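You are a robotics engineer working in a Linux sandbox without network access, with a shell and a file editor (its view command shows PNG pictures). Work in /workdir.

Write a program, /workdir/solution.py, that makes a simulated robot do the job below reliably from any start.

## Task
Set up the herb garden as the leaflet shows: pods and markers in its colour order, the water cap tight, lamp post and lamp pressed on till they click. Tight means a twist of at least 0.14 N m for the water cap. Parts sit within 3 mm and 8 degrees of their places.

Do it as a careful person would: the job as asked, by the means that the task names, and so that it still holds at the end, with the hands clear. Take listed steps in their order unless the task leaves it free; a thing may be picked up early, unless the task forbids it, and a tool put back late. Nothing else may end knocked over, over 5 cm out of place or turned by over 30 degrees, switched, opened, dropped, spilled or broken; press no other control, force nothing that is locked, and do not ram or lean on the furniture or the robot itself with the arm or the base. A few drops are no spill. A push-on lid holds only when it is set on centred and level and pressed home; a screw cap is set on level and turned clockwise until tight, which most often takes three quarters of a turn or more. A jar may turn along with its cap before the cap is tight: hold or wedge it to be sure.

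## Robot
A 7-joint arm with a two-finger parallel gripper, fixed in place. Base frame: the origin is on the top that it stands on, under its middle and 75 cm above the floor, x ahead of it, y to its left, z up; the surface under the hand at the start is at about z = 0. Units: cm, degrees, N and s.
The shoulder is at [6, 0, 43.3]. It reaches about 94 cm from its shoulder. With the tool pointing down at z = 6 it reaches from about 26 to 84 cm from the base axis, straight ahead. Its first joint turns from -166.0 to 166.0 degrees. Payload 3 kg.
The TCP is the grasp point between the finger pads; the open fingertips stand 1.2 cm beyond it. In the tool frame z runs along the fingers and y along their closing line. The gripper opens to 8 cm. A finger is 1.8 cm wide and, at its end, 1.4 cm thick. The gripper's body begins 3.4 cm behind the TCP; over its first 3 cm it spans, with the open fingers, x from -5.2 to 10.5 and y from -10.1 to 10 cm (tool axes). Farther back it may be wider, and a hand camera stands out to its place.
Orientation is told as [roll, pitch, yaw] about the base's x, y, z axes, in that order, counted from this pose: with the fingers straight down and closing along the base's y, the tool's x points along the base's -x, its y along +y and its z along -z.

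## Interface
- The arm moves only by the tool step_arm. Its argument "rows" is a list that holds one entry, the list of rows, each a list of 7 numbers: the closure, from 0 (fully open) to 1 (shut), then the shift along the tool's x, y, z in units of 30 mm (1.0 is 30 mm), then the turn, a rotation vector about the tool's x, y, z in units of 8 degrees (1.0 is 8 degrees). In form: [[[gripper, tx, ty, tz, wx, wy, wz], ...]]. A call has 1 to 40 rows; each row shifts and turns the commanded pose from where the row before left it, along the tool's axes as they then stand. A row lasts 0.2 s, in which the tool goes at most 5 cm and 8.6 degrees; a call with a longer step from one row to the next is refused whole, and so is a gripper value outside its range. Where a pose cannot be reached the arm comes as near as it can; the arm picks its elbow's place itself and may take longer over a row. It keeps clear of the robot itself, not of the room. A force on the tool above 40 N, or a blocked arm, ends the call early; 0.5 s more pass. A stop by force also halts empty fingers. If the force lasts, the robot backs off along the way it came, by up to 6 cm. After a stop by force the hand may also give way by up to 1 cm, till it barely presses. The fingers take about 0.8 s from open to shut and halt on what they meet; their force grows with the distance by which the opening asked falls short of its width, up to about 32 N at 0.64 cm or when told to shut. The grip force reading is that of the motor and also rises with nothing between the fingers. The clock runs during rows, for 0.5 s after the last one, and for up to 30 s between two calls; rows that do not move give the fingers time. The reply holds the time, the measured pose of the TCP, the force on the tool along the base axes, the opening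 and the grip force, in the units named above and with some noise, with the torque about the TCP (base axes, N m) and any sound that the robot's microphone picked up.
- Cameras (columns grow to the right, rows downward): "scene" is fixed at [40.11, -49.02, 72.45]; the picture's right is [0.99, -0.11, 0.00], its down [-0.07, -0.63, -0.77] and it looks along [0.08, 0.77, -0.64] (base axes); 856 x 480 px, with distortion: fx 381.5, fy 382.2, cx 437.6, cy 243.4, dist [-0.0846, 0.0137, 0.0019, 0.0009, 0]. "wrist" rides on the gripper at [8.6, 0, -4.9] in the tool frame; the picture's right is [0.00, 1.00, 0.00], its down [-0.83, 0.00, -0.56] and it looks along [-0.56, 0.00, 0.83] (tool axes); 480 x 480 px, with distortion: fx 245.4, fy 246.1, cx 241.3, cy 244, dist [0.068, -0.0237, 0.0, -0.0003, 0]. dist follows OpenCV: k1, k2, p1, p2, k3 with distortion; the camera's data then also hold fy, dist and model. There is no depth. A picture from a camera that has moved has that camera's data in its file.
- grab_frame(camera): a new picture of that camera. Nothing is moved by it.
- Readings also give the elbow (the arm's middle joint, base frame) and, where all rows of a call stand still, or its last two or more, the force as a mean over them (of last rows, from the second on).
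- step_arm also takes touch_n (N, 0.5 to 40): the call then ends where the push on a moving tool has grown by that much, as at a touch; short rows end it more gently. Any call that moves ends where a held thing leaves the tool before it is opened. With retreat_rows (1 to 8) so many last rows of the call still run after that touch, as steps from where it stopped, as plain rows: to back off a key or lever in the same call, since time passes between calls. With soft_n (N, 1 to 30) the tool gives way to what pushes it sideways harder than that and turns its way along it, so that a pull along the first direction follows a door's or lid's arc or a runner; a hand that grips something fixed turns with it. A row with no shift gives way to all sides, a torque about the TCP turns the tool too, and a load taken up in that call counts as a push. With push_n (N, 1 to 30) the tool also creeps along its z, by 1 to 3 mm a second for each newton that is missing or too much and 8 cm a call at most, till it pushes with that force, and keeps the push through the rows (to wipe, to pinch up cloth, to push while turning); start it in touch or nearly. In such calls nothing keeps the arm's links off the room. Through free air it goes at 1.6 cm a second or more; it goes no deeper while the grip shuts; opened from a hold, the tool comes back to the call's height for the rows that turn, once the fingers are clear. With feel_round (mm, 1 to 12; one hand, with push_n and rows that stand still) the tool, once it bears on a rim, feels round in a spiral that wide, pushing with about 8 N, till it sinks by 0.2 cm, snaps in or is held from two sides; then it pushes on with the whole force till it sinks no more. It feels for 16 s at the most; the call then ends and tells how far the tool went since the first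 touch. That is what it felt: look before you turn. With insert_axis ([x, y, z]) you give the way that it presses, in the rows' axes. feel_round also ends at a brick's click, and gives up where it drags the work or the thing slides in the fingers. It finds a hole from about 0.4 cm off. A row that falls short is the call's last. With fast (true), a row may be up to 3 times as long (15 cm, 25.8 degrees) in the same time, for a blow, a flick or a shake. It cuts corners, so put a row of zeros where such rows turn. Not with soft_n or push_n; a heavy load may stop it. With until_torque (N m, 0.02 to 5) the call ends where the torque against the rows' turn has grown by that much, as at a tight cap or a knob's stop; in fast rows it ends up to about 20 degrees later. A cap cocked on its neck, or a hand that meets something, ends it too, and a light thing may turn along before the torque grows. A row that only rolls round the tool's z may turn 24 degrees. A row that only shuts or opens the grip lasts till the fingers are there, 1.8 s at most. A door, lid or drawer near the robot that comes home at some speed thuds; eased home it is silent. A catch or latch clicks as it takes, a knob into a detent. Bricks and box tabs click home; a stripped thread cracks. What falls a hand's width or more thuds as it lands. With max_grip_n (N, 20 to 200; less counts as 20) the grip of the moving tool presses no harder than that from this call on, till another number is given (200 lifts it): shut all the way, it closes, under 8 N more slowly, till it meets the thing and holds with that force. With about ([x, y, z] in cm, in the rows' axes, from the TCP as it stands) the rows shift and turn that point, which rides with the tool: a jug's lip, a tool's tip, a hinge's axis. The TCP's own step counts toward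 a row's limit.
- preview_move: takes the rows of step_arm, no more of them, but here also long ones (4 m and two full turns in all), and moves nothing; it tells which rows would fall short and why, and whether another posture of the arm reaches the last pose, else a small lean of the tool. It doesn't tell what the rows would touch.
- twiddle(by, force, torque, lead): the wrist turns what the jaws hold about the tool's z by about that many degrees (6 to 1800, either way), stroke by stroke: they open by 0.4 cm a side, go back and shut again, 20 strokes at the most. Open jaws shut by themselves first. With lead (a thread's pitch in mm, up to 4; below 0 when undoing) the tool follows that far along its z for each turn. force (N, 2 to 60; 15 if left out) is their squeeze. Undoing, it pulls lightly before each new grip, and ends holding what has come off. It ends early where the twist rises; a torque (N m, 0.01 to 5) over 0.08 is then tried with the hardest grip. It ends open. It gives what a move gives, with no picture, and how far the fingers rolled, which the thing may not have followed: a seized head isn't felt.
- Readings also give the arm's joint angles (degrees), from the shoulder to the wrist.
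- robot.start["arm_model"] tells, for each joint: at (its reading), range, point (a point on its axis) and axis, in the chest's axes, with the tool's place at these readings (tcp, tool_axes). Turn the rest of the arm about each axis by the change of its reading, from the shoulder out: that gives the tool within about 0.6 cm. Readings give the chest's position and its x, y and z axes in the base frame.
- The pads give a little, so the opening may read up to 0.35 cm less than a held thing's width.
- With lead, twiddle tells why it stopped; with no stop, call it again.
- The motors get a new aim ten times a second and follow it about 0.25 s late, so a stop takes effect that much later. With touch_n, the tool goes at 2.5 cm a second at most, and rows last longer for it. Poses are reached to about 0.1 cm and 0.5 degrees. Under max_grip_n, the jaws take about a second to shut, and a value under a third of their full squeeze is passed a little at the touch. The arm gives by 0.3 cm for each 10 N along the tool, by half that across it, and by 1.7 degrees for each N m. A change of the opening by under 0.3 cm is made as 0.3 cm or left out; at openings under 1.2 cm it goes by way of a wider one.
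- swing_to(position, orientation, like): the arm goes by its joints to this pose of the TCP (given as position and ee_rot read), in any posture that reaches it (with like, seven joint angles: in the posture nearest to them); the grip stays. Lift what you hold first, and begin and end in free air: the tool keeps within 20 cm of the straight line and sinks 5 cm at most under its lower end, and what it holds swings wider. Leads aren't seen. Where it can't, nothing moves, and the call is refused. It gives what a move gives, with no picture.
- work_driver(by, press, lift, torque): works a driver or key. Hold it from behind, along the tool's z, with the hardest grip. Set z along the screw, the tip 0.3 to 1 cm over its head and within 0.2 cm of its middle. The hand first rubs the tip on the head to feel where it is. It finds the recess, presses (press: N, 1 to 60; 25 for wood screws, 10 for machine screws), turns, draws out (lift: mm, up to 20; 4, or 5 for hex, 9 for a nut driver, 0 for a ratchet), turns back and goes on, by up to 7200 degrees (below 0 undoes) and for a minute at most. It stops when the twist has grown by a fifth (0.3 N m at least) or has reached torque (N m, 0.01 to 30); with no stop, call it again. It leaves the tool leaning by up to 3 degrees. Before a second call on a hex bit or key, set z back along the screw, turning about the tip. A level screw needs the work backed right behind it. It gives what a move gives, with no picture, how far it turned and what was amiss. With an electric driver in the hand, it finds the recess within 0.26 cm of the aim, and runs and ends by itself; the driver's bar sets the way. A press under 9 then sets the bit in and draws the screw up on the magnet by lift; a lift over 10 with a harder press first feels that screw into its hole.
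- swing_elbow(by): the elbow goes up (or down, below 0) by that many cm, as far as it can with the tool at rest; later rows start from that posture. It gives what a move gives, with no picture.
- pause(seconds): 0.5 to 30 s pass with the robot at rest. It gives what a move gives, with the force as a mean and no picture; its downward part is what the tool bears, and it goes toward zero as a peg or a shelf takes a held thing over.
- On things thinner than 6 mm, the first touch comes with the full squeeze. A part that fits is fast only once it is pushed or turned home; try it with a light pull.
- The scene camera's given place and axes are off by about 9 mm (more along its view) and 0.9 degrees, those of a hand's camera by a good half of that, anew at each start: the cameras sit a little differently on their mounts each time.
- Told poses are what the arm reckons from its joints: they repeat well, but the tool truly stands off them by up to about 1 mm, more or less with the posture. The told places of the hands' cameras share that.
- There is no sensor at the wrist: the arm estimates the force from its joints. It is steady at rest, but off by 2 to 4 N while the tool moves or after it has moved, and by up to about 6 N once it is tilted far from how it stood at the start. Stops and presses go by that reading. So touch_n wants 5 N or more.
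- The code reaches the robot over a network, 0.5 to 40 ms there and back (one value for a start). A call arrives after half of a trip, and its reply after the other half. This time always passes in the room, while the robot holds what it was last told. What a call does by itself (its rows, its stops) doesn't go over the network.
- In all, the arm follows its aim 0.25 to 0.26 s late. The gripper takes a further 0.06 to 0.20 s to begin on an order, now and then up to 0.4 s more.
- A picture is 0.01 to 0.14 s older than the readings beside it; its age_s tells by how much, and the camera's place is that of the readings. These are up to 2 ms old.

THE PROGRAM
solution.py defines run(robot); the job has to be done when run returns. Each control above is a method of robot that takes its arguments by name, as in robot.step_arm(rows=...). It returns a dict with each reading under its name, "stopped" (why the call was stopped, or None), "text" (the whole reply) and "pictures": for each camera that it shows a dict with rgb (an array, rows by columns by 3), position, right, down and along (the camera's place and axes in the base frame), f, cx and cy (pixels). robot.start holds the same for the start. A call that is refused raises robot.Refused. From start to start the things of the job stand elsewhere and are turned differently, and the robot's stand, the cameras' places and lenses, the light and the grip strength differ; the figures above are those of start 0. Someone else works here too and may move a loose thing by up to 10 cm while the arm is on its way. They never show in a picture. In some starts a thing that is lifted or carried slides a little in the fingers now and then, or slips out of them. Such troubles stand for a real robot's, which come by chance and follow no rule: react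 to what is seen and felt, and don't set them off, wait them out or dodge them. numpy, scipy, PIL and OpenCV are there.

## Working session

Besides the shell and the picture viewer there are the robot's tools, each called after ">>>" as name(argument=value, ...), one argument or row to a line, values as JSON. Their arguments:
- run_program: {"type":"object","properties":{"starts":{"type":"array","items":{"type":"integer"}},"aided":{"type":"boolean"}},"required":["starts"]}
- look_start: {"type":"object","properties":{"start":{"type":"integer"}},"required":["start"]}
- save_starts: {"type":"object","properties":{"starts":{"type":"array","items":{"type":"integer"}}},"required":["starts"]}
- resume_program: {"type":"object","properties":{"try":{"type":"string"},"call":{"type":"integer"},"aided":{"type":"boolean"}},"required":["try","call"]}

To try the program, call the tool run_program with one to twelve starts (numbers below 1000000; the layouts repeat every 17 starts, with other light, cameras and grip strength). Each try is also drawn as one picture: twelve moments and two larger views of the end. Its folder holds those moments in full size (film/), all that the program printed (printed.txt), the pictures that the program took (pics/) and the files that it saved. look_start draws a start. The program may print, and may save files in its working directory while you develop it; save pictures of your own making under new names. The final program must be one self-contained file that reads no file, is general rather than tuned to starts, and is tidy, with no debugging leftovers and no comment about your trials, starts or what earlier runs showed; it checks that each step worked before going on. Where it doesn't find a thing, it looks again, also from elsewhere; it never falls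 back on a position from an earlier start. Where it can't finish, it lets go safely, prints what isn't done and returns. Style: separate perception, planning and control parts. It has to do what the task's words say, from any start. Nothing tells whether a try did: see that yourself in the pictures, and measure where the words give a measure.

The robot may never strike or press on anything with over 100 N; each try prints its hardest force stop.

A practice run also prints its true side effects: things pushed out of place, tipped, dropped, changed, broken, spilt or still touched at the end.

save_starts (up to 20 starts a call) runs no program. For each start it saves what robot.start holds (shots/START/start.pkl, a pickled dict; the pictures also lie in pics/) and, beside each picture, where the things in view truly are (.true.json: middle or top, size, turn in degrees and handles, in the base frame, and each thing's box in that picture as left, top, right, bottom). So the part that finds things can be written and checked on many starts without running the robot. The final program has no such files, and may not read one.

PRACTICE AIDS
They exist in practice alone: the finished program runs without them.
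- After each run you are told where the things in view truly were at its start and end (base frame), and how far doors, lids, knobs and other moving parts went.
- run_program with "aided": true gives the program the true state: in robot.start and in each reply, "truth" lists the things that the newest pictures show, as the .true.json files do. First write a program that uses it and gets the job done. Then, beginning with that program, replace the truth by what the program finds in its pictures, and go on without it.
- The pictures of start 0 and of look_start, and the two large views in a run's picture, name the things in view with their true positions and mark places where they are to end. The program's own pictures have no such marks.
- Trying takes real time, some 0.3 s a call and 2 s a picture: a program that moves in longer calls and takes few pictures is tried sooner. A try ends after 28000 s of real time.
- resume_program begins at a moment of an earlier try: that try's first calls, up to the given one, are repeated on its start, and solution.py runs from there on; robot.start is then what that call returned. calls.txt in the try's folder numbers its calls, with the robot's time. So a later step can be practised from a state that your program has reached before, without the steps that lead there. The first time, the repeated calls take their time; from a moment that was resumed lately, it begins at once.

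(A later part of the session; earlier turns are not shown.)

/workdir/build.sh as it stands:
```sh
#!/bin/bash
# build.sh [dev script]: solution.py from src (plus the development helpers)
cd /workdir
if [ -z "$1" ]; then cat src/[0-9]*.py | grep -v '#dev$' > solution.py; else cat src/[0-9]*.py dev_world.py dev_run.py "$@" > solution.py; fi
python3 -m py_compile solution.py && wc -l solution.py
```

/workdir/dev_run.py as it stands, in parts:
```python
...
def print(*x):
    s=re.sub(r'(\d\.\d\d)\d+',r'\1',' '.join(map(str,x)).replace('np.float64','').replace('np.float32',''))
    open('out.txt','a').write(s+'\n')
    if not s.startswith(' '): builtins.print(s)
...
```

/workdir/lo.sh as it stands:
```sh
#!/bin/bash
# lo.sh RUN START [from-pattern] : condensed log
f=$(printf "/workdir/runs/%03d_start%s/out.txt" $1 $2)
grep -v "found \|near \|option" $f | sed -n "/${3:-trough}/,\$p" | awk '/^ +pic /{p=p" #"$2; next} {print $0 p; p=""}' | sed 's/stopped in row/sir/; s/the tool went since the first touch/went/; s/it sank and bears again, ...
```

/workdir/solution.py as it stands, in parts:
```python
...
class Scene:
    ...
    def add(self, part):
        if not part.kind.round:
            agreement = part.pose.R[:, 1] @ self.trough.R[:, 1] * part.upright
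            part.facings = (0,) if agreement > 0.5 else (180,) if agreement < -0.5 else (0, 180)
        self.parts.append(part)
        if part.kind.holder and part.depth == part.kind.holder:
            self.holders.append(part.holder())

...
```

```bash
cd /workdir
grep -c UNEXPECTED runs/028*/out.txt; cat runs/028_start215/printed.txt; ls runs/028_start215 runs/028_start215/film; python3 -c "
from PIL import Image
print(Image.open('runs/028_start215/film.png').size, Image.open('runs/028_start215/film/'+sorted(__import__('os').listdir('runs/028_start215/film'))[-1]).size)"; for d in runs/028*; do echo $d; grep "turned \|pressed\|heard" $d/out.txt | sed 's/  */ /g' | cut -c1-170 | tail -9; done | head -120
```

```text
runs/028_start201/out.txt:0
runs/028_start204/out.txt:0
runs/028_start206/out.txt:0
runs/028_start211/out.txt:0
runs/028_start212/out.txt:0
runs/028_start213/out.txt:0
runs/028_start214/out.txt:0
runs/028_start215/out.txt:0
runs/028_start216/out.txt:0
runs/028_start217/out.txt:0
runs/028_start221/out.txt:0
720 s: the dome is no longer where it was
996 s: the dome did not go in
1959 s: the lamp slipped out of the fingers
2006 s: the lamp slipped out of the fingers
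The herb garden is set up.
end 2128 s, real 4004 s
runs/028_start215:
calls.txt
film
film.png
log.pk
out.txt
pics
printed.txt
solution.py

runs/028_start215/film:
00_0s.png
01_81s.png
02_134s.png
03_212s.png
04_331s.png
05_517s.png
06_716s.png
07_935s.png
08_1165s.png
09_1436s.png
10_1794s.png
11_2128s.png
(1280, 1000) (640, 400)
runs/028_start201
 turned 360.0 False [33.62 0.9 11.63] [ -8.4 23.4 24.6 153.3 117.2 -10.8 36.3]
 turned 720.0 False [33.72 0.88 11.23] [ -9.1 23.9 26. 155. 108. -10.8 46.5]
 turned 885.0 True [33.85 0.86 11.06] [ -6.1 25.3 20.1 149.5 128.7 -10.6 -39.8]
 1384.0 [40.91 19.52 23.87] F [-5.1, -1.5, 15.9] gap 0.0 ['heard: snap']
 pressed [40.91 19.52 23.87] [-5.1 -1.5 15.9] 1
 1514.0 [40.69 19.38 24.78] F [-5.7, -3.1, 22.1] gap 0.0 ['heard: snap']
 pressed [40.69 19.38 24.78] [-5.7 -3.1 22.1] 1
runs/028_start204
 turned 360.0 False [33.76 1.08 11.44] [ -7.5 23.6 24.3 153.6 114.4 -10.4 40. ]
 turned 720.0 False [33.85 1. 11.26] [ 0.7 21. 18.2 159. 94.6 -6.6 63. ]
 turned 886.0 True [33.76 0.99 10.97] [ -4. 25.1 18.6 149.7 128.7 -10. -37.3]
 1370.2 [41.01 19.54 23.88] F [-2.4, -3.2, 16.7] gap 0.0 ['heard: snap']
 pressed [41.01 19.54 23.88] [-2.4 -3.2 16.7] 1
 1485.7 [41.02 19.56 24.83] F [-2.4, -1.9, 21.2] gap 0.0 ['heard: snap']
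 pressed [41.02 19.56 24.83] [-2.4 -1.9 21.2] 1
runs/028_start206
 turned 360.0 False [33.71 1.17 11.48] [ -6.4 24.1 22.9 152. 120.5 -11.1 33.6]
 turned 720.0 False [33.8 1.11 11.12] [ -4.8 23.7 22.2 154.2 111.3 -9.6 44.5]
 turned 885.0 True [33.86 1.12 11.07] [ -3.7 25.1 18.5 149.4 129.4 -10.2 -36.5]
 1365.7 [40.93 19.57 23.85] F [-5.3, -2.0, 18.7] gap 0.0 ['heard: snap']
 pressed [40.93 19.57 23.85] [-5.3 -2. 18.7] 1
 1494.6 [40.89 19.65 24.76] F [-6.1, -3.3, 26.2] gap 0.0 ['heard: snap']
 pressed [40.89 19.65 24.76] [-6.1 -3.3 26.2] 1
runs/028_start211
 turned 360.0 False [33.46 1.14 11.65] [-10.4 23.7 27.4 154.1 113.8 -11.8 41.3]
 turned 720.0 False [33.39 1.04 11.18] [ -4.1 24. 20.4 152.4 120.9 -9.7 33.5]
 turned 897.0 True [33.48 1.13 11.03] [ -2.6 24.9 17.1 149.4 132.3 -9.8 -30.8]
 1249.2 [40.85 19.57 23.82] F [-0.3, -1.9, 12.8] gap 0.0 ['heard: snap']
 pressed [40.85 19.57 23.82] [-0.3 -1.9 12.8] 1
 1360.5 [40.69 19.65 24.75] F [-6.2, -0.3, 22.9] gap 0.0 ['heard: snap']
 pressed [40.69 19.65 24.75] [-6.2 -0.3 22.9] 1
runs/028_start212
 turned 360.0 False [33.59 6.31 11.55] [ -1.1 25. 27.4 151.6 117.7 -12.6 46.7]
 turned 720.0 False [33.56 6.29 11.31] [ 1.2 25.3 25. 150.7 120.4 -12.2 43.5]
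 turned 905.0 True [33.53 6.34 11.02] [ 5.3 25.7 19.6 148.4 130.4 -11. 3.2]
 1188.3 [40.69 24.81 23.91] F [-4.9, -2.8, 18.7] gap 0.0 ['heard: snap']
 pressed [40.69 24.81 23.91] [-4.9 -2.8 18.7] 1
 1311.9 [40.71 24.73 24.84] F [-7.9, -5.3, 30.4] gap 0.0 ['heard: snap']
 pressed [40.71 24.73 24.84] [-7.9 -5.3 30.4] 1
runs/028_start213
 turned 360.0 False [33.67 1. 11.55] [-10.5 23.8 27.5 154.4 111.1 -11.8 44.1]
 turned 720.0 False [33.62 0.85 11.28] [-21.1 25.3 37.7 159.8 88.8 -15.2 65.5]
 turned 885.0 True [33.8 0.85 11.08] [ -6.1 25.3 20.1 149.4 129.3 -10.7 -41.1]
 1240.1 [40.81 19.37 23.88] F [-1.2, 1.2, 13.7] gap 0.0 ['heard: snap']
 pressed [40.81 19.37 23.88] [-1.2 1.2 13.7] 1
 1365.6 [40.73 19.33 24.81] F [-5.4, -4.0, 20.0] gap 0.0 ['heard: snap']
 pressed [40.73 19.33 24.81] [-5.4 -4. 20. ] 1
runs/028_start214
 turned 360.0 False [33.65 1.1 11.59] [ -6.2 23.4 22.5 152.5 120.4 -10.3 34.1]
 turned 720.0 False [33.78 1.18 11.25] [ -8.7 23.9 26.1 154.8 108.7 -10.7 46.8]
 turned 896.0 True [33.78 1.14 11.07] [ -4. 25.1 18.2 149.2 131.5 -10. -33.4]
 1223.2 [40.78 19.66 23.85] F [-1.6, -3.4, 17.5] gap 0.0 ['heard: snap']
 pressed [40.78 19.66 23.85] [-1.6 -3.4 17.5] 1
 1335.0 [40.83 19.61 24.76] F [-7.1, -1.9, 24.5] gap 0.0 ['heard: snap']
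 pressed [40.83 19.61 24.76] [-7.1 -1.9 24.5] 1
runs/028_start215
 turned 360.0 False [33.94 1.05 11.67] [ -8.7 24. 24.8 151.9 119.8 -11.7 33.9]
 turned 720.0 False [33.92 1.03 11.39] [ 3.4 19.9 15.9 161.1 86.2 -5.6 72.3]
 turned 885.0 True [34.04 0.97 11.1 ] [ -6.2 25.5 20.4 148.9 129.1 -11.2 -40.6]
 1880.2 [41.04 19.54 23.88] F [0.8, -0.4, 15.7] gap 0.0 ['heard: snap']
 pressed [41.04 19.54 23.88] [ 0.8 -0.4 15.7] 1
 2118.5 [41.39 19.32 24.8 ] F [-2.4, -2.7, 22.3] gap 0.0 ['heard: snap']
 pressed [41.39 19.32 24.8 ] [-2.4 -2.7 22.3] 1
runs/028_start216
 turned 360.0 False [33.64 6.13 11.71] [ -3.6 25.2 29.5 151.5 117.7 -13.6 45.2]
 turned 720.0 False [33.55 6.16 11.14] [ 1.3 25.2 24.9 151.6 117.4 -11.5 46.4]
 turned 905.0 True [33.51 6.28 11.05] [ 5.5 25.4 19.4 148.8 129.7 -10.6 2.8]
 1181.0 [40.67 24.81 23.86] F [0.9, -1.1, 13.4] gap 0.0 ['heard: snap']
 pressed [40.67 24.81 23.86] [ 0.9 -1.1 13.4] 1
 1309.1 [40.71 24.79 24.77] F [-5.9, -2.9, 27.0] gap 0.0 ['heard: snap']
 pressed [40.71 24.79 24.77] [-5.9 -2.9 27. ] 1
runs/028_start217
 turned 360.0 False [33.76 6.08 11.44] [ -0.3 25.1 26.4 151.4 117.5 -12.6 46. ]
 turned 720.0 False [33.62 6.01 11.15] [ 2.8 25.1 23.2 151.2 119.1 -11.2 44.6]
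 turned 881.0 True [33.77 6.08 11.04] [ 5.8 25.9 18.9 148. 130.4 -11.4 -31.5]
 1195.7 [40.93 24.74 23.82] F [-3.4, -2.3, 16.2] gap 0.0 ['heard: snap']
 pressed [40.93 24.74 23.82] [-3.4 -2.3 16.2] 1
 1328.1 [41.27 24.5 24.7 ] F [-5.5, -3.9, 24.6] gap 0.0 ['heard: snap']
 pressed [41.27 24.5 24.7 ] [-5.5 -3.9 24.6] 1
runs/028_start221
 98.2 [15.39 49.02 24.63] F [-0.6, -1.2, -1.2] gap 0.0 ['heard: thud', 'stopped: the held thing left the tool']
 turned 360.0 False [33.78 0.87 11.54] [-12.3 24.4 28.1 153.2 114.6 -12.2 38.3]
 turned 720.0 False [33.65 0.86 11.2 ] [ -5.8 23.7 22.6 154.1 112.7 -9.8 42.4]
 turned 886.0 True [33.79 0.95 11.1 ] [ -3.4 24.7 18. 150. 128.7 -9.6 -36.8]
 1355.0 [40.79 19.41 23.85] F [-1.5, -4.7, 12.6] gap 0.0 ['heard: snap']
 pressed [40.79 19.41 23.85] [-1.5 -4.7 12.6] 1
 1468.0 [40.82 19.32 24.77] F [-5.4, -5.6, 25.9] gap 0.0 ['heard: snap']
 pressed [40.82 19.32 24.77] [-5.4 -5.6 25.9] 1
```

View /workdir/runs/028_start215/film.png

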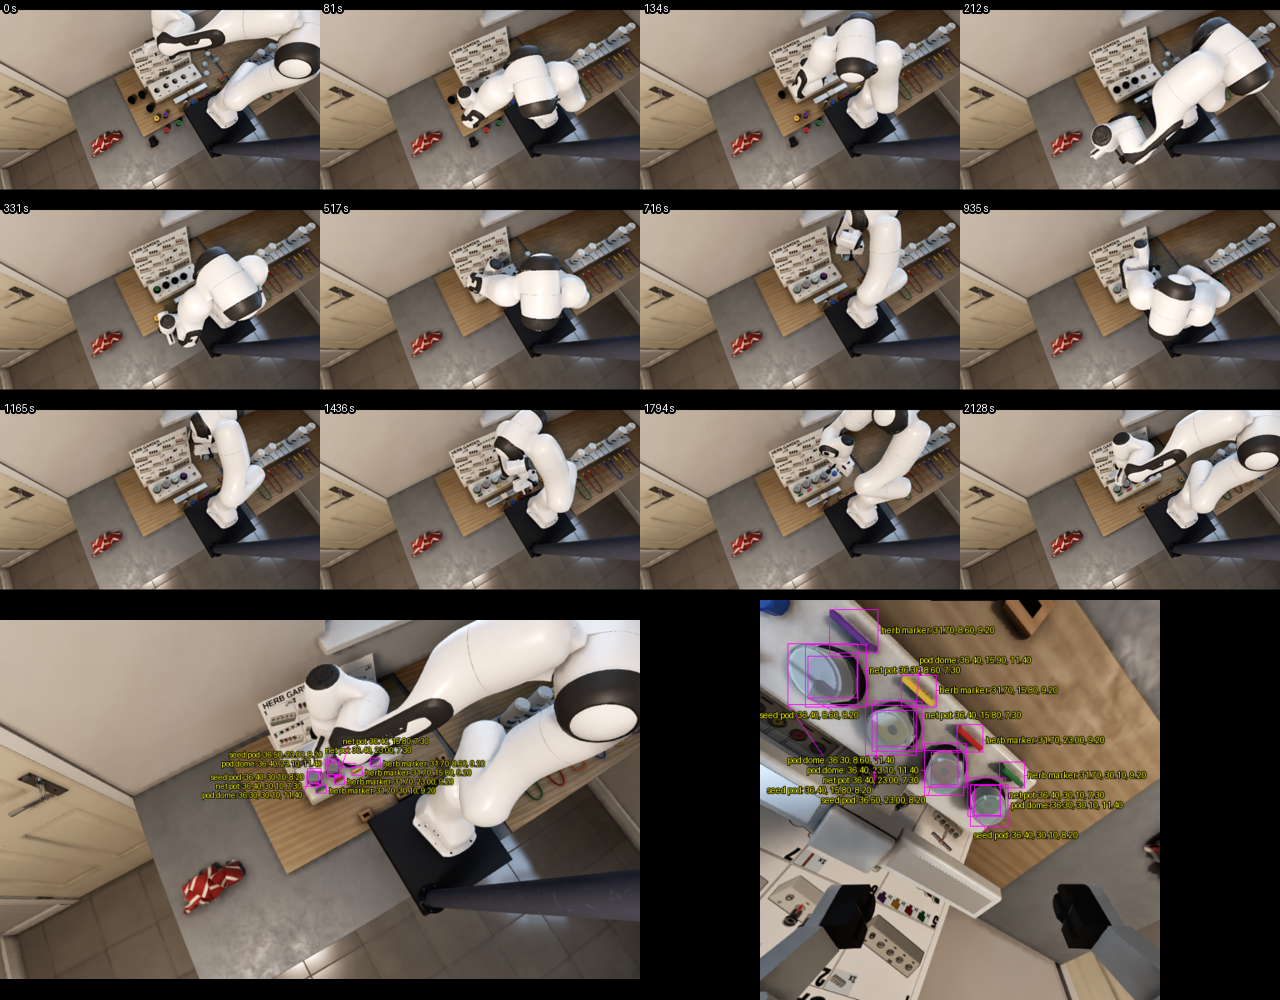

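```bash
cd /workdir && W=200 N=500 ./lo.sh 28 215 | awk '/the dome is no longer/{f=1} f' | grep -v "^ track\|^ locate\|^ seated\|gripped" | head -75
```

```text
720 s: the dome is no longer where it was
 tumbled dome (array([ 43.17, -17.69, 2.54]), array([-0.06, -0.99, 0.11])) Match(share=(0.51), visible=(42.5), views=2) []
 tumbled lamp post (array([ 43.13, -18.37, 0.84]), array([-0.06, 0.33, 0.94])) Match(share=(0.38), visible=(90.5), views=1) []
 missing [('dome', '', 1), ('lamp post', '', 1)]
 tumbled dome (array([ 43.21, -17.87, 3. ]), array([-0.25, 0.2 , 0.95])) Match(share=(0.48), visible=(136.5), views=4) [(0.60)]
 missing []
 tumbled dome (array([ 43.3 , -17.49, 2.64]), array([0.01, 1. , 0.01])) Match(share=(0.52), visible=(62.5), views=2) [(0.49), (0.49)]
 missing []
 == 783 s (real 1112) dome [ 43.26 -17.42 3.23] station score -0.6 width 4.40
 access p=[ 43.27 -19.22 3.64] yaw -90 pitch 50 roll 0 leg [0. 0. 5.6] [ -5. 43. -36. 123. 59. 80. 5.]
 access p=[ 43.31 -17.68 5.2 ] yaw 60 pitch -40 roll 0 leg [0. 0. 5.6] [ -23. 24. -12. 141. 72. 48. -160.]
 held: staying 0.42 slid 0.62 foot [0.04 0.04 0.1 ] turn [ 0.08 -3.64 -0.08] stayed [-0. -0.01 0.01] #105
 814.9 [ 43.28 -17.68 5.21] F [1.5, -0.5, 0.6] gap 4.29 ['sir 13: TOUCH']
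 lowered -0.01 of 0.00
 missing []
 == 832 s (real 1170) dome [ 43.52 -17.37 3.4 ] seat score -0.0 width 4.40
 access p=[ 43.52 -17.37 5.2 ] yaw -10 pitch 10 roll 0 leg [0. 0. 5.6] [-75. 31. 43. 142. -48. 34. 20.]
 access p=[36.01 8.86 13.2 ] yaw 30 pitch 10 roll 0 leg [0. 0. 4.6] [122. 80. -88. 158. 79. 84. -64.]
 held: staying 0.56 slid 0.75 foot [-0.13 -0.13 0.16] turn [0.18 0.01 0.05] stayed [0.01 0.01 0.01] #111
 862.6 [35.96 8.86 15.69] F [1.2, 0.2, 2.9] gap 4.29 ['sir 8: TOUCH']
 lowered 2.39 of 2.40
 879.8 [35.54 9.17 15.64] F [0.2, -1.8, 9.0] gap 4.29 ['went: [-0.45, 0.31, -0.01]']
 felt 2.34 off [-0.42 0.32 2.34]
 held: staying 0.52 slid 0.77 foot [-0.13 -0.1 0.15] turn [ 0. -0.72 0.03] stayed [0.01 0.01 0.01] #112
 888.3 [36.18 8.96 15.64] F [0.4, 1.9, 3.1] gap 4.29 ['sir 7: TOUCH']
 lowered 2.49 of 2.40
 905.2 [36.34 9.4 15.6 ] F [-2.2, -0.7, 9.8] gap 4.29 ['went: [0.14, 0.51, -0.02]']
 felt 2.46 off [0.19 0.48 2.46]
 held: staying 0.66 slid 0.68 foot [-0. 0.02 0.02] turn [-0.03 0.13 0.01] stayed [0. 0.01 0.01] #113
 917.6 [36.13 8.93 15.65] F [0.2, 0.4, 2.6] gap 4.29 ['sir 7: TOUCH']
 lowered 2.50 of 2.40
 934.7 [36.48 9.39 15.62] F [-0.4, 1.2, 7.2] gap 4.26 ['went: [0.31, 0.45, -0.02]']
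 felt 2.47 off [0.38 0.46 2.47]
 held: staying 0.48 slid 0.63 foot [ 0.06 -0.01 0.02] turn [0.04 0.37 0.03] stayed [ 0.02 -0.01 0.02] #114
 947.2 [36.1 8.83 15.64] F [1.0, -0.7, 2.9] gap 4.26 ['sir 7: TOUCH']
 lowered 2.49 of 2.40
 964.4 [36.41 9.3 15.6 ] F [-1.5, 1.3, 9.8] gap 4.26 ['went: [0.26, 0.47, -0.02]']
 felt 2.46 off [0.24 0.46 2.46]
 held: staying 0.65 slid 0.68 foot [-0.02 0.02 0.04] turn [-0.14 -0.11 -0.02] stayed [0. 0.02 0.02] #115
 975.5 [36.06 8.98 15.63] F [0.6, 0.1, 4.1] gap 4.29 ['sir 6: TOUCH']
 lowered 2.48 of 2.40
 992.6 [36.34 9.46 15.61] F [-2.2, 0.7, 10.2] gap 4.29 ['went: [0.22, 0.49, -0.02]']
 felt 2.46 off [0.27 0.5 2.46]
996 s: the dome did not go in
 refused [121.5 -12.1 -57.1 151.6 -17.2 40.1 0. ] [134.88 40.67 -54.35 139.42 55.49 41.23 -46. ]
 held: staying 0.61 slid 0.64 foot [-0.01 -0.03 0.06] turn [0.07 0.04 0.05] stayed [-0. 0.01 0.01] #116
 1014.3 [19.41 39.67 5.28] F [0.1, -0.1, 2.6] gap 4.26 ['sir 11: TOUCH']
 lowered 0.13 of 0.00
 claim dome [0. 0. 0.] Match(share=(0.0), visible=(0.0), views=0)
 missing []
 == 1028 s (real 1681) dome [19.44 39.51 3.4 ] station score -4.0 width 4.39
 access p=[18.75 39.39 3.4 ] yaw 10 pitch -30 roll -0 leg [0. 0. 5.6] [137. 43. -50. 154. -15. -7. 101.]
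 access p=[ 43.56 -17.42 4.1 ] yaw -90 pitch 60 roll -0 leg [0. 0. 5.6] [-19. 42. -22. 120. 54. 84. 8.]
 refused [111.7 12.4 -38.2 150.2 31.9 24. 53.3] [137.15 42.84 -50.39 153.51 -14.84 -6.52 101. ]
 preview [111.7 12.4 -38.2 150.2 31.9 24. 53.3] would fall short: row 21, 22, 23 (row 21: the arm would meet the robot's body; short by 0.4 cm and 1.0 degrees; another posture of the arm reaches the l
 refused [111.7 12.4 -38.2 150.2 31.9 24. 53.3] [136.73 42.84 -52.33 152.72 -25.86 -6.27 110. ]
 preview [111.7 12.4 -38.2 150.2 31.9 24. 53.3] would fall short: row 23, 24, 25 (row 23: the arm would meet the robot's body; short by 0.4 cm and 1.0 degrees; another posture of the arm reaches the l
 1085.9 [ 43.61 -17.26 4.26] F [1.6, -0.1, 1.3] gap 4.22 ['sir 12: TOUCH']
 lowered 0.18 of 0.00
 claim dome [0. 0. 0.] Match(share=(0.0), visible=(0.0), views=0)
 tumbled dome (array([ 42.89, -17.39, 2.58]), array([0.01, 1. , 0.03])) Match(share=(0.51), visible=(62.5), views=2) [(0.54), (0.53)]
 missing []
 == 1100 s (real 1818) dome [ 42.9 -17.27 3.18] station score -2.1 width 4.40
 access p=[ 42.9 -17.07 3.59] yaw -90 pitch -30 roll 0 leg [0. 0. 5.6] [ 42. 42. -46. 154. 11. -5. 83.]
 access p=[ 43.67 -17.67 3.6 ] yaw -80 pitch 60 roll 0 leg [0. 0. 5.6] [-39. 42. -1. 116. 36. 78. 14.]
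 held: staying 0.78 slid 0.98 foot [ 0.07 -0.09 0.06] turn [ 0.13 -0.32 0.21] stayed [ 0.02 -0.01 0. ] #128
 1133.2 [ 43.65 -17.6 3.71] F [3.4, 0.8, 2.0] gap 4.26 ['sir 12: TOUCH']
 lowered 0.10 of 0.00
 claim dome [0. 0. 0.] Match(share=(0.0), visible=(0.0), views=0)
 missing []
 == 1148 s (real 1898) dome [ 43.56 -17.36 3.4 ] seat score -0.1 width 4.40
 access p=[ 43.93 -17.5 4.8 ] yaw -20 pitch 25 roll 0 leg [0. 0. 5.6] [-69. 36. 41. 132. -33. 52. 20.]
 access p=[36.31 8.66 12.8 ] yaw -30 pitch 25 roll 0 leg [0. 0. 4.6] [-91. 74. 83. 153. -63. 74. 83.]
 held: staying 0.62 slid 0.67 foot [-0.04 0.02 0.07] turn [-0.09 -1.05 -0.02] stayed [-0. 0. 0.] #134
 1181.6 [36.34 8.67 12.74] F [2.1, -0.4, 1.4] gap 4.29 ['sir 24: TOUCH']
```

```bash
cd /workdir && W=210 N=500 ./lo.sh 28 215 "1880.2" | grep -v "^ track\|^ inspect" | head -60
```

```text
 1880.2 [41.04 19.54 23.88] F [0.8, -0.4, 15.7] gap 0.0 ['heard: snap']
 pressed [41.04 19.54 23.88] [ 0.8 -0.4 15.7] 1
 seated lamp post [-0.08 -0.14 -0.04] 0.75 68
 == 1887 s (real 3476) lamp [24.62 14.54 2.5 ] station score -6.4 width 4.90
 access p=[24.62 14.54 4.35] yaw 180 pitch 30 roll 0 leg [0. 2.9 4.8] [ 113. 30. -49. 160. -151. 13. 41.]
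 access p=[19.5 39.39 4.4 ] yaw 180 pitch 30 roll 0 leg [0. 0. 5.6] [ 132. 55. -52. 121. -152. -23. 68.]
 locate lamp [-0.04 0.01 0. ] [ 0. 0. -0.14] 0.70 124 / 0.70 124
 locate lamp [-0. -0.03 0. ] [0. 0. 0.01] 0.66 242 / 0.62 119 #190
 gripped 4.79 [1.5 1. 2. ]
 held: staying 0.65 slid 0.67 foot [ 0.1 -0.04 -0.02] turn [-0.42 4.89 0.24] stayed [ 0.01 -0. -0.01] #191
 1926.5 [19.67 39.52 4.35] F [0.1, 0.4, 1.0] gap 4.79 ['sir 14: TOUCH']
 lowered -0.03 of 0.00
 == 1932 s (real 3561) lamp [19.63 39.48 2.55] seat score 0.5 width 4.00
 access p=[19.63 39.62 3.5 ] yaw 90 pitch -0 roll 0 leg [0. 0. 5.6] [123. 34. -40. 143. 67. 23. -67.]
 access p=[41. 19.7 23.1] yaw 90 pitch -0 roll 0 leg [0. 0. 5.1] [ -8. -17. 40. 154. 17. 41. -73.]
 post top [40.92 19.44 22.65] was [40.94 19.54 22.7 ] [ 0.42 -0.27 1.2 ] Match(share=(0.57), visible=(126.0), views=2)
 == 1939 s (real 3572) lamp [19.63 39.48 2.55] seat score 0.5 width 4.00
 access p=[19.63 39.62 3.5 ] yaw 90 pitch -0 roll 0 leg [0. 0. 5.6] [123. 34. -40. 143. 67. 23. -67.]
 access p=[40.92 19.58 23.05] yaw 91 pitch -0 roll -0 leg [0. 0. 5.1] [-11. -18. 43. 154. 19. 40. -76.]
 locate lamp [0.02 0.11 0. ] [ 0. 0. -0.1] 0.81 128 / 0.81 128
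 locate lamp [-0.03 -0.29 0. ] [ 0. 0. -0.03] 0.71 245 / 0.70 118 #195
 gripped 3.95 [2.3 0.6 1.4]
 1959.4 [21.15 38.03 12.62] F [1.4, 0.4, 1.2] gap 0.0 ['sir 6: the held thing left the tool']
1959 s: the lamp slipped out of the fingers
 missing []
 == 1978 s (real 3639) lamp [21.48 38.4 2.5 ] seat score 0.4 width 4.00
 access p=[21.49 38.55 3.75] yaw 90 pitch 6 roll 0 leg [0. 0. 5.6] [ 18. 33. 41. 142. -57. 29. 20.]
 access p=[40.92 19.55 23.35] yaw 91 pitch 6 roll -0 leg [0. 0. 5.1] [ 72. -17. -43. 152. -23. 46. -43.]
 post top [40.97 19.42 22.6 ] was [40.96 19.45 22.65] [ 0.56 -0.31 1.72] Match(share=(0.62), visible=(134.0), views=2)
 == 1985 s (real 3648) lamp [21.48 38.4 2.5 ] seat score 0.4 width 4.00
 access p=[21.49 38.55 3.75] yaw 90 pitch 6 roll 0 leg [0. 0. 5.6] [ 18. 33. 41. 142. -57. 29. 20.]
 access p=[40.96 19.56 23.3 ] yaw 92 pitch 5 roll -0 leg [0. 0. 5.1] [ 74. -18. -45. 152. -24. 46. -43.]
 locate lamp [-0.03 0.16 0. ] [0. 0. 0.12] 0.73 135 / 0.73 135
 locate lamp [-0.01 0. 0. ] [ 0. 0. -0.02] 0.67 259 / 0.55 125 #202
 gripped 3.99 [ 2. -0.1 1.5]
 2006.5 [21.49 38.53 8.82] F [0.4, 0.8, 0.9] gap 0.0 ['sir 4: the held thing left the tool']
2006 s: the lamp slipped out of the fingers
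 missing []
 == 2029 s (real 3717) lamp [21.56 38.3 2.5 ] seat score 0.4 width 4.00
 access p=[21.56 38.44 3.75] yaw 89 pitch 9 roll 0 leg [0. 0. 5.6] [ 16. 35. 44. 141. -57. 35. 20.]
 access p=[40.91 19.53 23.3 ] yaw 91 pitch 8 roll -0 leg [0. 0. 5.1] [ 58. -13. -27. 151. -19. 46. -46.]
 post top [40.92 19.4 22.55] was [40.93 19.42 22.6 ] [ 0.67 -0.42 2.21] Match(share=(0.68), visible=(127.0), views=2)
 == 2035 s (real 3727) lamp [21.56 38.3 2.5 ] seat score 0.4 width 4.00
 access p=[21.56 38.44 3.75] yaw 89 pitch 9 roll 0 leg [0. 0. 5.6] [ 16. 35. 44. 141. -57. 35. 20.]
 access p=[40.91 19.54 23.25] yaw 92 pitch 8 roll -0 leg [0. 0. 5.1] [ 71. -15. -40. 151. -24. 47. -43.]
 locate lamp [ 0. -0.2 0. ] [ 0. 0. -0.08] 0.73 139 / 0.73 139
 locate lamp [-0. 0.1 0. ] [0. 0. 0.03] 0.67 261 / 0.64 121 #209
 gripped 3.99 [2.1 0.5 2.7]
 held: staying 0.65 slid 0.72 foot [-0.02 -0.13 0.08] turn [-0.05 -0.1 -0.38] stayed [0. 0. 0.01] #210
 2076.2 [40.91 19.54 23.62] F [0.3, -0.6, 1.8] gap 3.99 ['sir 20: TOUCH']
 lowered 0.41 of 1.90
 2093.3 [41.12 19.33 23.49] F [8.3, -0.4, 5.9] gap 3.99 ['went: [0.19, -0.22, -0.02]']
 felt 0.28 off [ 0.15 -0.24 0.28]
 seated lamp [-0.06 0.11 0.04] 0.56 31
 access p=[41.22 19.22 24.55] yaw 47 pitch -1 roll 0 leg [0. 0. 5.1] [-13. -21. 43. 153. 21. 44. -34.]
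 2112.7 [41.33 19.28 24.93] F [0.9, 0.7, 3.2] gap 0.0 ['sir 17: TOUCH']
 touched [41.33 19.28 24.93] [0.9 0.7 3.2]
 2118.5 [41.39 19.32 24.8 ] F [-2.4, -2.7, 22.3] gap 0.0 ['heard: snap']
 pressed [41.39 19.32 24.8 ] [-2.4 -2.7 22.3] 1
 seated lamp [0.07 0.15 0.01] 0.64 19
```

```bash
cd /workdir && W=200 N=500 ./lo.sh 28 204 | grep -B12 -A22 "856 s: the finger" ; echo ------; W=200 N=500 ./lo.sh 28 206 | grep -B9 -A14 "442 s: the hand"
```

```text
 826.7 [31.36 30.23 11.47] F [1.5, -0.3, 0.8] gap 3.51 ['sir 20: TOUCH']
 lowered 0.10 of 1.65
 track [ 0.04 -0.02] -0.06 0.83 171 #91
 seated green marker [ 0.02 -0.02 0.03] 0.86 29
 == 832 s (real 1326) purple marker [18.08 -0.74 3.4 ] station score -6.3 width 3.60
 access p=[18.92 -0.74 5.78] yaw 1 pitch 51 roll 0 leg [ 2.5 -0.1 4.9] [-65. 32. 49. 160. -35. 61. 26.]
 access p=[34.7 0.53 12.83] yaw -30 pitch 51 roll 0 leg [0. 0. 5.4] [ 36. 18. -44. 143. 27. 77. -1.]
 track [0. 0.] -0.06 0.00 0 #92
 locate purple marker [-0.01 0. 0. ] [ 0. 0. -0.78] 0.81 24 / 0.81 24
 locate purple marker [ 0.01 -0.02 0. ] [ 0. 0. -0.12] 0.89 64 / 0.84 40 #93
 855.7 [18.84 -0.98 6.22] F [2.4, -1.6, -1.1] gap 4.11 ['sir 8: TOUCH']
 dipped 0.21 -0.02 of -0.84 [ 2.4 -1.6 -1.1]
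856 s: the finger did not dip in between the markers
 == 859 s (real 1354) purple marker [18.08 -0.76 3.4 ] station score -7.5 width 3.60
 access p=[17.87 -0.74 5.78] yaw 175 pitch -50 roll 0 leg [ 0. -4.9 8.1] [-114. 61. 72. 163. -61. 93. -139.]
 access p=[33.92 1.15 12.83] yaw 105 pitch -50 roll 0 leg [0. 0. 5.4] [ 31. 6. -49. 158. 50. 64. -166.]
 refused [-56.9 29.2 51.9 147. -43.9 89. -97.9] [-114.49 60.84 71.56 162.98 -61.46 92.74 -139. ]
 track [0. 0.] -0.06 0.00 0 #94
 locate purple marker [-0.06 0. 0. ] [0. 0. 0.29] 0.89 57 / 0.89 57
 875.8 [17.84 -3.48 12.29] F [1.6, -0.8, -1.9] gap 4.11 ['sir 9: TOUCH']
876 s: the hand met something on its way down
 == 879 s (real 1375) purple marker [18.01 -0.76 3.4 ] station score -8.9 width 3.60
 access p=[18.64 -0.76 5.99] yaw -0 pitch 53 roll 0 leg [ 2.5 -0.1 4.9] [-60. 29. 46. 160. -31. 61. 23.]
 access p=[34.52 0.64 13.04] yaw -30 pitch 53 roll 0 leg [0. 0. 5.4] [ 34. 19. -42. 142. 27. 79. -1.]
 track [0. 0.] -0.06 0.00 0 #95
 locate purple marker [-0.11 -0.03 0. ] [0. 0. 0.3] 0.87 25 / 0.87 25
 locate purple marker [ 0.02 -0. 0. ] [ 0. 0. -1.1] 0.91 65 / 0.88 40 #96
 898.1 [18.56 -1.02 6.24] F [1.0, -2.2, 1.1] gap 4.11 ['sir 10: TOUCH']
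 dipped 0.25 -0.21 of -0.85 [ 1. -2.2 1.1]
 nudged -0.16 -0.19 [1.4 2.7 0. ]
 entered -0.28 -0.89 [ 2. -1.2 0.1] ((0.53), (0.45))
 wedged -0.04 -0.91 [ 1.3 -3.1 2.1] ((0.29), (0.43))
 gripped 3.48 [3.1 1.2 1.3]
 held: staying 0.88 slid 0.92 foot [-0.16 0.09 -0.06] turn [ 0.19 2.53 -0.15] stayed [-0.03 0.02 0. ] #97
 track [-0.15 0.04] -0.08 0.88 144
------
 lowered -0.02 of 5.40
 track [ 0.02 -0.06] 0.20 0.98 229 #57
 seated purple pod [0.02 0.05 0.01] 0.85 24
 == 436 s (real 675) red pod [21.71 26.68 4.6 ] seat score -1.2 width 3.30
 access p=[21.71 26.68 8.2 ] yaw 70 pitch -0 roll 0 leg [1.3 2.2 5. ] [132. 21. -57. 160. 67. 19. -58.]
 access p=[35.9 23.19 11.8 ] yaw 40 pitch -0 roll 0 leg [0. 0. 2.] [128. 28. -79. 155. 58. 33. -43.]
 track [ 0.01 -0.06] 0.34 0.91 102 #58
 locate red pod [ 0.03 -0.05 0. ] [0. 0. 0.] 0.87 55 / 0.87 55
 442.4 [22.12 27.04 11.23] F [-0.9, -0.9, 2.8] gap 4.7 ['sir 10: TOUCH']
442 s: the hand met something on its way down
 == 446 s (real 691) red pod [21.74 26.63 4.6 ] seat score -1.3 width 3.30
 access p=[21.74 26.63 8.2 ] yaw 90 pitch -0 roll 0 leg [1.3 2.2 5. ] [-13. 21. 57. 160. -67. 19. 17.]
 access p=[35.89 23.13 11.8 ] yaw 50 pitch -0 roll 0 leg [0. 0. 2.] [129. 31. -79. 155. 61. 35. -55.]
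 track [-0.02 0.03] 0.22 0.87 88 #59
 locate red pod [-0.01 0.03 0. ] [0. 0. 0.] 0.93 54 / 0.93 54
 locate red pod [ 0.01 -0.01 0. ] [0. 0. 0.] 0.85 129 / 0.76 75 #60
 gripped 3.12 [-0.2 -0.3 2.1]
 held: staying 0.58 slid 0.79 foot [-0.09 -0.09 0.01] turn [-0.07 3.57 0.02] stayed [0.01 0.01 0.01] #61
 track [-0. 0.03] 0.13 0.96 236
 476.4 [35.9 23.26 11.77] F [0.3, -0.7, 2.7] gap 3.12 ['sir 38: TOUCH']
 lowered -0.01 of 5.40
 track [0.01 0.02] 0.15 0.99 252 #62
 seated red pod [-0.04 0.07 0.03] 0.86 24
 == 483 s (real 743) dome [39.48 -9.55 3.4 ] seat score 0.2 width 4.40
```

```bash
cd /workdir && W=200 N=500 ./lo.sh 28 211 | grep -B12 -A22 "811 s: the purple" | cut -c1-170; echo -----;  W=200 N=500 ./lo.sh 28 211 | grep -B6 -A10 "1263 s: the lamp"; grep -H "felt" runs/028*/out.txt | wc -l;  grep -h "lowered" runs/028*/out.txt | awk '{k=$4; n[k]++; s[k]+=$2; if($2>m[k])m[k]=$2} END{for(k in n)print k,n[k],s[k]/n[k],m[k]}'
```

```text
 gripped 3.49 [0. 3.5 2.7]
 held: staying 0.89 slid 0.92 foot [-0.08 0.05 -0.44] turn [-0.13 1.68 0.07] stayed [-0.06 0.03 0. ] #78
 track [-0.04 -0.01] 0.08 0.92 135
 792.5 [34.41 0.89 13.1 ] F [1.9, -1.6, -1.2] gap 3.49 ['sir 21: TOUCH']
 lowered 0.02 of 1.65
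 == 797 s (real 1246) purple marker [33.73 1.21 10.45] seat score -1.1 width 3.60
 access p=[33.73 1.21 12.62] yaw -30 pitch -10 roll 0 leg [0. 0. 5.4] [ 8. 5. 10. 155. 149. -16. -103.]
 access p=[31.22 8.91 11.32] yaw 0 pitch -10 roll 0 leg [0. 0. 5.3] [ 33. 5. -0. 157. 150. -11. -118.]
 refused [ 15.9 -6.5 -23.9 156.5 32.5 47.4 -10.3] [ 7.58 4.96 9.59 154.75 148.55 -15.71 -103. ]
 track [0. 0.] 0.02 0.96 103 #79
 locate purple marker [ 0.15 -0.02 0.01] [ 0.03 -0.02 -1.24] 0.90 28 / 0.90 28
 locate purple marker [-0.16 0.1 -0.02] [-0.06 0.04 -9.78] 0.73 69 / 0.68 43 #80
811 s: the purple marker stands otherwise than thought
 == 813 s (real 1265) purple marker [33.71 1.3 10.44] seat score -1.7 width 3.60
 access p=[33.4 1.57 12.4 ] yaw -41 pitch -0 roll -0 leg [0. 0. 5.3] [ -37. 14. 48. 149. 155. -24. -106.]
 access p=[30.8 8.91 11.11] yaw 0 pitch -0 roll 0 leg [0. 0. 5.4] [ -17. 14. 44. 151. 152. -21. -127.]
 track [0.08 0.02] -0.12 0.96 144 #81
 locate purple marker [ 0.18 -0.09 0.01] [ 0.03 -0.02 9.6 ] 0.88 26 / 0.88 26
817 s: the purple marker stands otherwise than thought
 == 817 s (real 1271) purple marker [33.94 1.24 10.45] seat score -2.2 width 3.60
 access p=[33.94 1.24 12.62] yaw 148 pitch 10 roll 0 leg [0. 0. 5.3] [ 6. 5. 12. 154. 147. -16. 80.]
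 access p=[31.28 8.95 11.32] yaw 180 pitch 10 roll 0 leg [0. 0. 5.4] [ 34. 5. -1. 157. 150. -11. 62.]
 track [0.03 0.08] 0.04 0.94 125 #82
 locate purple marker [ 0.01 -0.01 0. ] [ 0. -0. 0.4] 0.89 24 / 0.89 24
 locate purple marker [-0.01 -0.02 -0.01] [ 0.04 -0.02 0.17] 0.95 62 / 0.93 38 #83
 gripped 3.53 [-1. 0.2 -1.3]
 held: staying 0.81 slid 0.82 foot [-0.06 0.02 -0.02] turn [ 0.03 -0.13 0.13] stayed [-0.03 0.02 0. ] #84
 track [-0.08 -0.02] 0.15 0.91 217
 843.5 [31.34 8.91 11.25] F [0.6, 0.7, 0.6] gap 3.53 ['sir 20: TOUCH']
 lowered 0.01 of 1.65
 track [-0.02 -0.01] 0.06 0.80 240 #85
 seated purple marker [-0.05 0.05 0.02] 0.88 23
 == 849 s (real 1320) red marker [18.05 4.3 3.4 ] station score -3.9 width 3.60
 access p=[18.67 4.23 5.78] yaw -6 pitch 49 roll 0 leg [2.3 0.8 4.9] [-94. 79. 63. 157. -66. 91. 62.]
 access p=[34.28 0.98 12.83] yaw -30 pitch 49 roll 0 leg [0. 0. 5.4] [ 31. 14. -38. 146. 25. 74. 2.]
-----
 seated lamp post [-0.05 -0.09 -0.02] 0.67 63
 == 1256 s (real 2156) lamp [24.41 14.8 2.5 ] station score -6.7 width 4.90
 access p=[24.41 14.8 4.35] yaw -180 pitch 30 roll 0 leg [0. 2.9 4.8] [ 114. 30. -49. 160. -150. 12. 41.]
 access p=[19.54 39.72 4.4 ] yaw 180 pitch 30 roll 0 leg [0. 0. 5.6] [ 131. 55. -52. 120. -152. -24. 68.]
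 track [-0.05 0.15] -0.26 0.83 341 #118
 locate lamp [-0.02 0.9 0. ] [ 0. 0. -1.65] 0.67 135 / 0.67 135
1263 s: the lamp stands otherwise than thought
 == 1263 s (real 2166) lamp [24.39 15.7 2.5 ] station score -6.3 width 4.90
 access p=[24.68 15.69 4.35] yaw 179 pitch 30 roll 0 leg [0. 0. 5.6] [ 116. 29. -53. 162. -153. 13. 44.]
 access p=[19.71 39.82 4.4 ] yaw 180 pitch 30 roll 0 leg [0. 0. 5.6] [ 131. 55. -52. 120. -152. -24. 68.]
 track [-0.01 -0.02] -0.28 0.88 357 #119
 locate lamp [-0.01 -0.07 0. ] [0. 0. 0.03] 0.72 133 / 0.72 133
 locate lamp [0. 0.03 0. ] [0. 0. 0.02] 0.66 248 / 0.61 115 #120
 gripped 4.75 [ 1.3 0.5 -0.6]
 held: staying 0.53 slid 0.60 foot [-0.17 0.02 -0.3 ] turn [ 0.22 -0.73 0.1 ] stayed [ 0.01 0. -0. ] #121
 track [ 0.14 -0.03] -0.26 0.78 51
 1297.2 [19.72 39.72 4.36] F [0.9, 1.3, -1.5] gap 4.75 ['sir 14: TOUCH']
61
7.24 11 0.0763636 0.32
4.40 44 0.569545 4.21
2.90 11 1.30273 2.92
0.50 11 0.0190909 0.28
5.40 44 0.284545 4.10
1.90 11 1.20636 1.86
2.40 49 0.432449 2.50
1.65 88 0.396705 1.76
0.00 33 0.0393939 0.34
```

```bash
cd /workdir && ./build.sh && cat > tmp/lint.py <<'E'
import ast,re,collections,builtins
s=open('/workdir/solution.py').read(); t=ast.parse(s)
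words=collections.Counter(re.findall(r'[A-Za-z_]\w*',s))
defs=set()
for n in ast.walk(t):
    if isinstance(n,(ast.FunctionDef,ast.ClassDef)): defs.add(n.name)
    if isinstance(n,ast.Name) and isinstance(n.ctx,ast.Store): defs.add(n.id)
    if isinstance(n,ast.Attribute) and isinstance(n.ctx,ast.Store): defs.add(n.attr)
    if isinstance(n,ast.alias): defs.add((n.asname or n.name).split('.')[-1])
    if isinstance(n,ast.arg): defs.add(n.arg)
print('once:',[d for d in defs if words[d]<2])
print('undefined:',{n.id for n in ast.walk(t) if isinstance(n,ast.Name) and isinstance(n.ctx,ast.Load) and n.id not in defs and not hasattr(builtins,n.id)})
for f in ast.walk(t):
    if isinstance(f,ast.FunctionDef):
        st={n.id for n in ast.walk(f) if isinstance(n,ast.Name) and isinstance(n.ctx,ast.Store)}|{a.arg for a in f.args.args}
        ld={n.id for n in ast.walk(f) if isinstance(n,ast.Name) and isinstance(n.ctx,ast.Load)}
        u=st-ld-{'_','self'}
        if u: print('unused in',f.name,u)
at={n.attr for n in ast.walk(t) if isinstance(n,ast.Attribute) and isinstance(n.ctx,ast.Load)}
print('attrs never read:',{n.attr for n in ast.walk(t) if isinstance(n,ast.Attribute) and isinstance(n.ctx,ast.Store)}-at)
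for c in ast.walk(t):
    if isinstance(c,ast.ClassDef):
        for n in c.body:
            nm=n.name if isinstance(n,ast.FunctionDef) else n.target.id if isinstance(n,ast.AnnAssign) else None
            if nm and nm not in at and not nm.startswith('__'): print('member unused',c.name,nm)
L=s.split('\n'); print('long',[(i+1,len(l)) for i,l in enumerate(L) if len(l)>132]); print(max(map(len,L)))
E
python3 tmp/lint.py; grep -n "print(\|open(\|DEBUG\|dev\b\|start\b.*#\|TODO" solution.py | cut -c1-150; sed -n '/^def read_leaflet/,/^def floor_of/p' solution.py
```

```text
2631 solution.py
once: ['__str__', '__mul__', '__call__']
undefined: {'trouble'}
unused in check_seated {'part'}
attrs never read: set()
member unused Transfer score
long [(361, 137), (449, 137), (754, 134), (995, 138), (1051, 138), (1139, 138), (1142, 138), (1247, 138), (1274, 133), (1591, 137), (1635, 137), (2158, 135), (2215, 134), (2260, 137), (2351, 145), (2548, 138), (2556, 133)]
145
2385:                print(f'{self.arm.reply["time_s"]:.0f} s: {trouble}')
2618:                print(trouble)
2621:            print('The herb garden is set up.')
2623:            print('Not done: nothing has been set up.')
2625:            print('Not done:', ', '.join(str(seat.filled()) for seat in undone) or 'the last check')
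def read_leaflet(view, trough):
    """The colours in the leaflet's plan of the garden, beginning at the end that is far from the blue cap, or None."""
    step = 0.1
    ys, zs = np.arange(24, -24, -step), np.arange(22, 0, -step)
    face = np.stack([np.zeros((len(zs), len(ys))), *np.meshgrid(ys, zs)], -1)
    uv = view.project((trough * LEAFLET_FACE)(face))
    rgb = sample(view.rgb, uv)
    paper = cv2.medianBlur((rgb * 255).astype(np.uint8), 61).astype(np.float32) + 5
    hue, saturation, _ = np.moveaxis(cv2.cvtColor(cv2.GaussianBlur(rgb / paper, (0, 0), 2.5), cv2.COLOR_RGB2HSV), 2, 0)
    vivid = ramp(saturation, 0.12, 0.3) * view.frames(uv)
    ink = {name: cv2.blur(ramp(abs((hue - HUES[name][0] + 180) % 360 - 180), 32, 16) * vivid, (9, 9))
           for name in COLOURS + ('blue',)}
    readings = []
    for pitch in np.arange(2.3, 3.2, 0.1) / step:
        row = {(name, k): np.roll(ink[name], (round(0.3 * pitch), round((4.05 - k) * pitch)), (0, 1))
               for name in COLOURS for k in range(4)}
        readings += [(np.minimum.reduce([ink['blue']] + [row[name, k] for k, name in enumerate(order)]).max(), order)
                     for order in itertools.permutations(COLOURS)]
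    score, order = max(readings)
    return order if score > 0.3 and all(s < score / 2 for s, other in readings if other != order) else None


def floor_of(part):
```

```bash
cd /workdir && awk 'length>126 && !/#dev$/ {print FILENAME":"FNR": "$0}' src/[0-9]*.py | cut -c5-
```

```text
20_robot_model.py:133:     finger = [(-0.9, 0.9, y, y + 1.4, -0.9, TIP), (-1.05, 1.05, y + 0.3, y + 2.0, -1.9, -0.5), (-1.2, 1.2, y + 0.7, y + 2.5, -3.4, -1.6)]
30_kit.py:83: CAP = Kind('water cap', [cylinder(1.8, 0, 1.9)], [0], [Body([(1.76, 0.05), (1.76, 1.75), (1.7, 1.9)], 'blue')], [0 * Y, 90 * Y, 180 * Y])
30_kit.py:85:             [Body([(0.42, 0.87, 16.7), (0.42, 0.87, 16.8)], 'white', 0.5), Body([(0.48, 0.95, 14.9), (0.48, 0.95, 16.7)], 'any'),
30_kit.py:89:             [Body([(1.96, 13.95, 1.2), (1.88, 13.9, 1.4)], 'white'), Body([(1.95, 13.95, 0.05), (1.96, 13.95, 1.2)], 'any', 0.2),
30_kit.py:108: TROUGH_LOOKS = Looks([Body([(HOLE_RADIUS, 0)], at=hole) for hole in HOLES] + [Body([(0.27, 0.715, 0)], at=slot) for slot in SLOTS]
30_kit.py:109:                      + [Body([(0.61, 1.1, 0)], at=SOCKET), Body([(0.62, 0)], at=GAUGE_HOLE), Body([(0.98, 0)], at=NECK)], 'hole')
40_perception.py:125:         return steps[best] + 0.25 * np.clip((before - after) / np.minimum(before - 2 * here + after, -1e-9), -1, 1), clear[rows, best]
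40_perception.py:365:         leaning = [replace(part, pose=shoulder * Pose(R=about(1, lean)) * Pose(-part.depth * Z)) for lean in (0, 18, -18, 28, -28)]
40_perception.py:366:         fits = [fit_part(guess, views, things, FINE, (0.3, 0.3, 0.05, 0.5, 4 * (k > 0), 12), shoulder) for k, guess in enumerate(leaning)]
40_perception.py:423:     inner, outer = (votes.take((cells @ strides)[:, None] + np.rint(p / CELL).astype(int) @ strides, mode='wrap') for p in (inner, outer))
40_perception.py:512:                     np.linalg.norm(part.middle - other.middle) > 1.5 or (abs(part.pose.R[:, 0] @ other.pose.R[:, 0]) < 0.93 and 0 in axes)
40_perception.py:515:         fits = [fit_part(part, self.views, things, (1.0, 0.7, 0.5) + FINE, (1, 1, 1, 20, 20, 20), Pose(part.middle)) for part in distinct]
50_planning.py:47:     side = np.array([(x, along, z) for x in spaced(-across, across, 0.15) for z in spaced(-solid.half[2], solid.half[2], 0.1)])
50_planning.py:80:             flat = [np.sign(pitch) * (tip_depth(90 - abs(pitch)) - half + room) for room in (0.2, 0.28) if half < 0.7 and abs(pitch) > 40]
50_planning.py:85:             merit = np.minimum(span, 1.3) - 4 * np.exp(-span / 0.35) - 0.5 * off_middle - off_middle ** 2 / 4 - abs(pitch) / 50
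50_planning.py:107:         for aside, height in itertools.product((0, 0.7, -0.7, 1.5, -1.5), {max(middle[2] + rise, lowest) for rise in (0, 0.7, 1.4)}):
50_planning.py:273:                 and load.min() > np.clip(load[-1] - 0.05, -0.3, 0.25) and min(hand[0], tips[0], load[0], body[0]) > SWING_MARGIN):
50_planning.py:419:     """Poses of a part with that tilt on the freest spots of the board; for a long one rather on its own side of the trough."""
50_planning.py:424:     merit = np.minimum(others.distance(spots), 11) - 0.2 * abs(off_axis(spots) - 42) - 0.02 * np.linalg.norm(spots - part.middle, axis=1)
50_planning.py:468:     yield from (parking(scene, part, part.pose.R[2, 2] < -0.7) for part in steady if not part.upright or part.parkings <= part.kind.long)
60_control.py:354:         reply = arm.robot.twiddle(by=angle, force=25, torque=CAP_TORQUE * (1 if angle > 0 else 3), lead=10 * CAP_LEAD * np.sign(angle))
70_job.py:8: FIRST_LOOKS = [((38, 15, 30), 0, 30), ((38, -8, 30), 0, 30), ((38, 38, 30), 0, 30), ((46, 15, 36), 0, 20), ((34, 15, 36), 60, 25)]
70_job.py:9: SURVEY = [((2, 2, 18), -60, 25), ((4, -13, 13), 0, 15), ((-4, -34, 17), 0, 30), ((8, -34, 17), 15, 30), ((2, -20, 17), 60, 30),
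70_job.py:10:           ((0, 2, 24), 30, 10), ((-10, 15, 17), 90, 15), ((-10, 22, 17), 30, 30), ((-10, 29, 17), 0, 30), ((-4, 36, 17), -15, 30)]
70_job.py:53:                  for view in self.look_from(tool_pose(self.scene.trough.p + p + aside + rise * Z, yaw, pitch) for rise in (0, 6, 12))]
70_job.py:99:             count -= sum(self.claim(seat, views) for seat in scene.seats if (seat.kind, seat.colour) == (kind, colour) and not seat.part)
70_job.py:197:         fitted, match = fit_part(post, views, self.scene.obstacles(post), FINE, (0.1, 0.1, 0.05, 0.7, 0.7, 1.5), Pose(post.pose(post.depth * Z)))
70_job.py:400:         part = replace(part, pose=goal, depth=lead, parkings=part.parkings + 1, sure=bool(lead) or part.upright and part.kind is not DOME)
70_job.py:408:         for goals, lead in itertools.chain(options, [(free_spots(self.scene, part, part.pose.R), 0.0), ([taken.pose], taken.depth)]):
```

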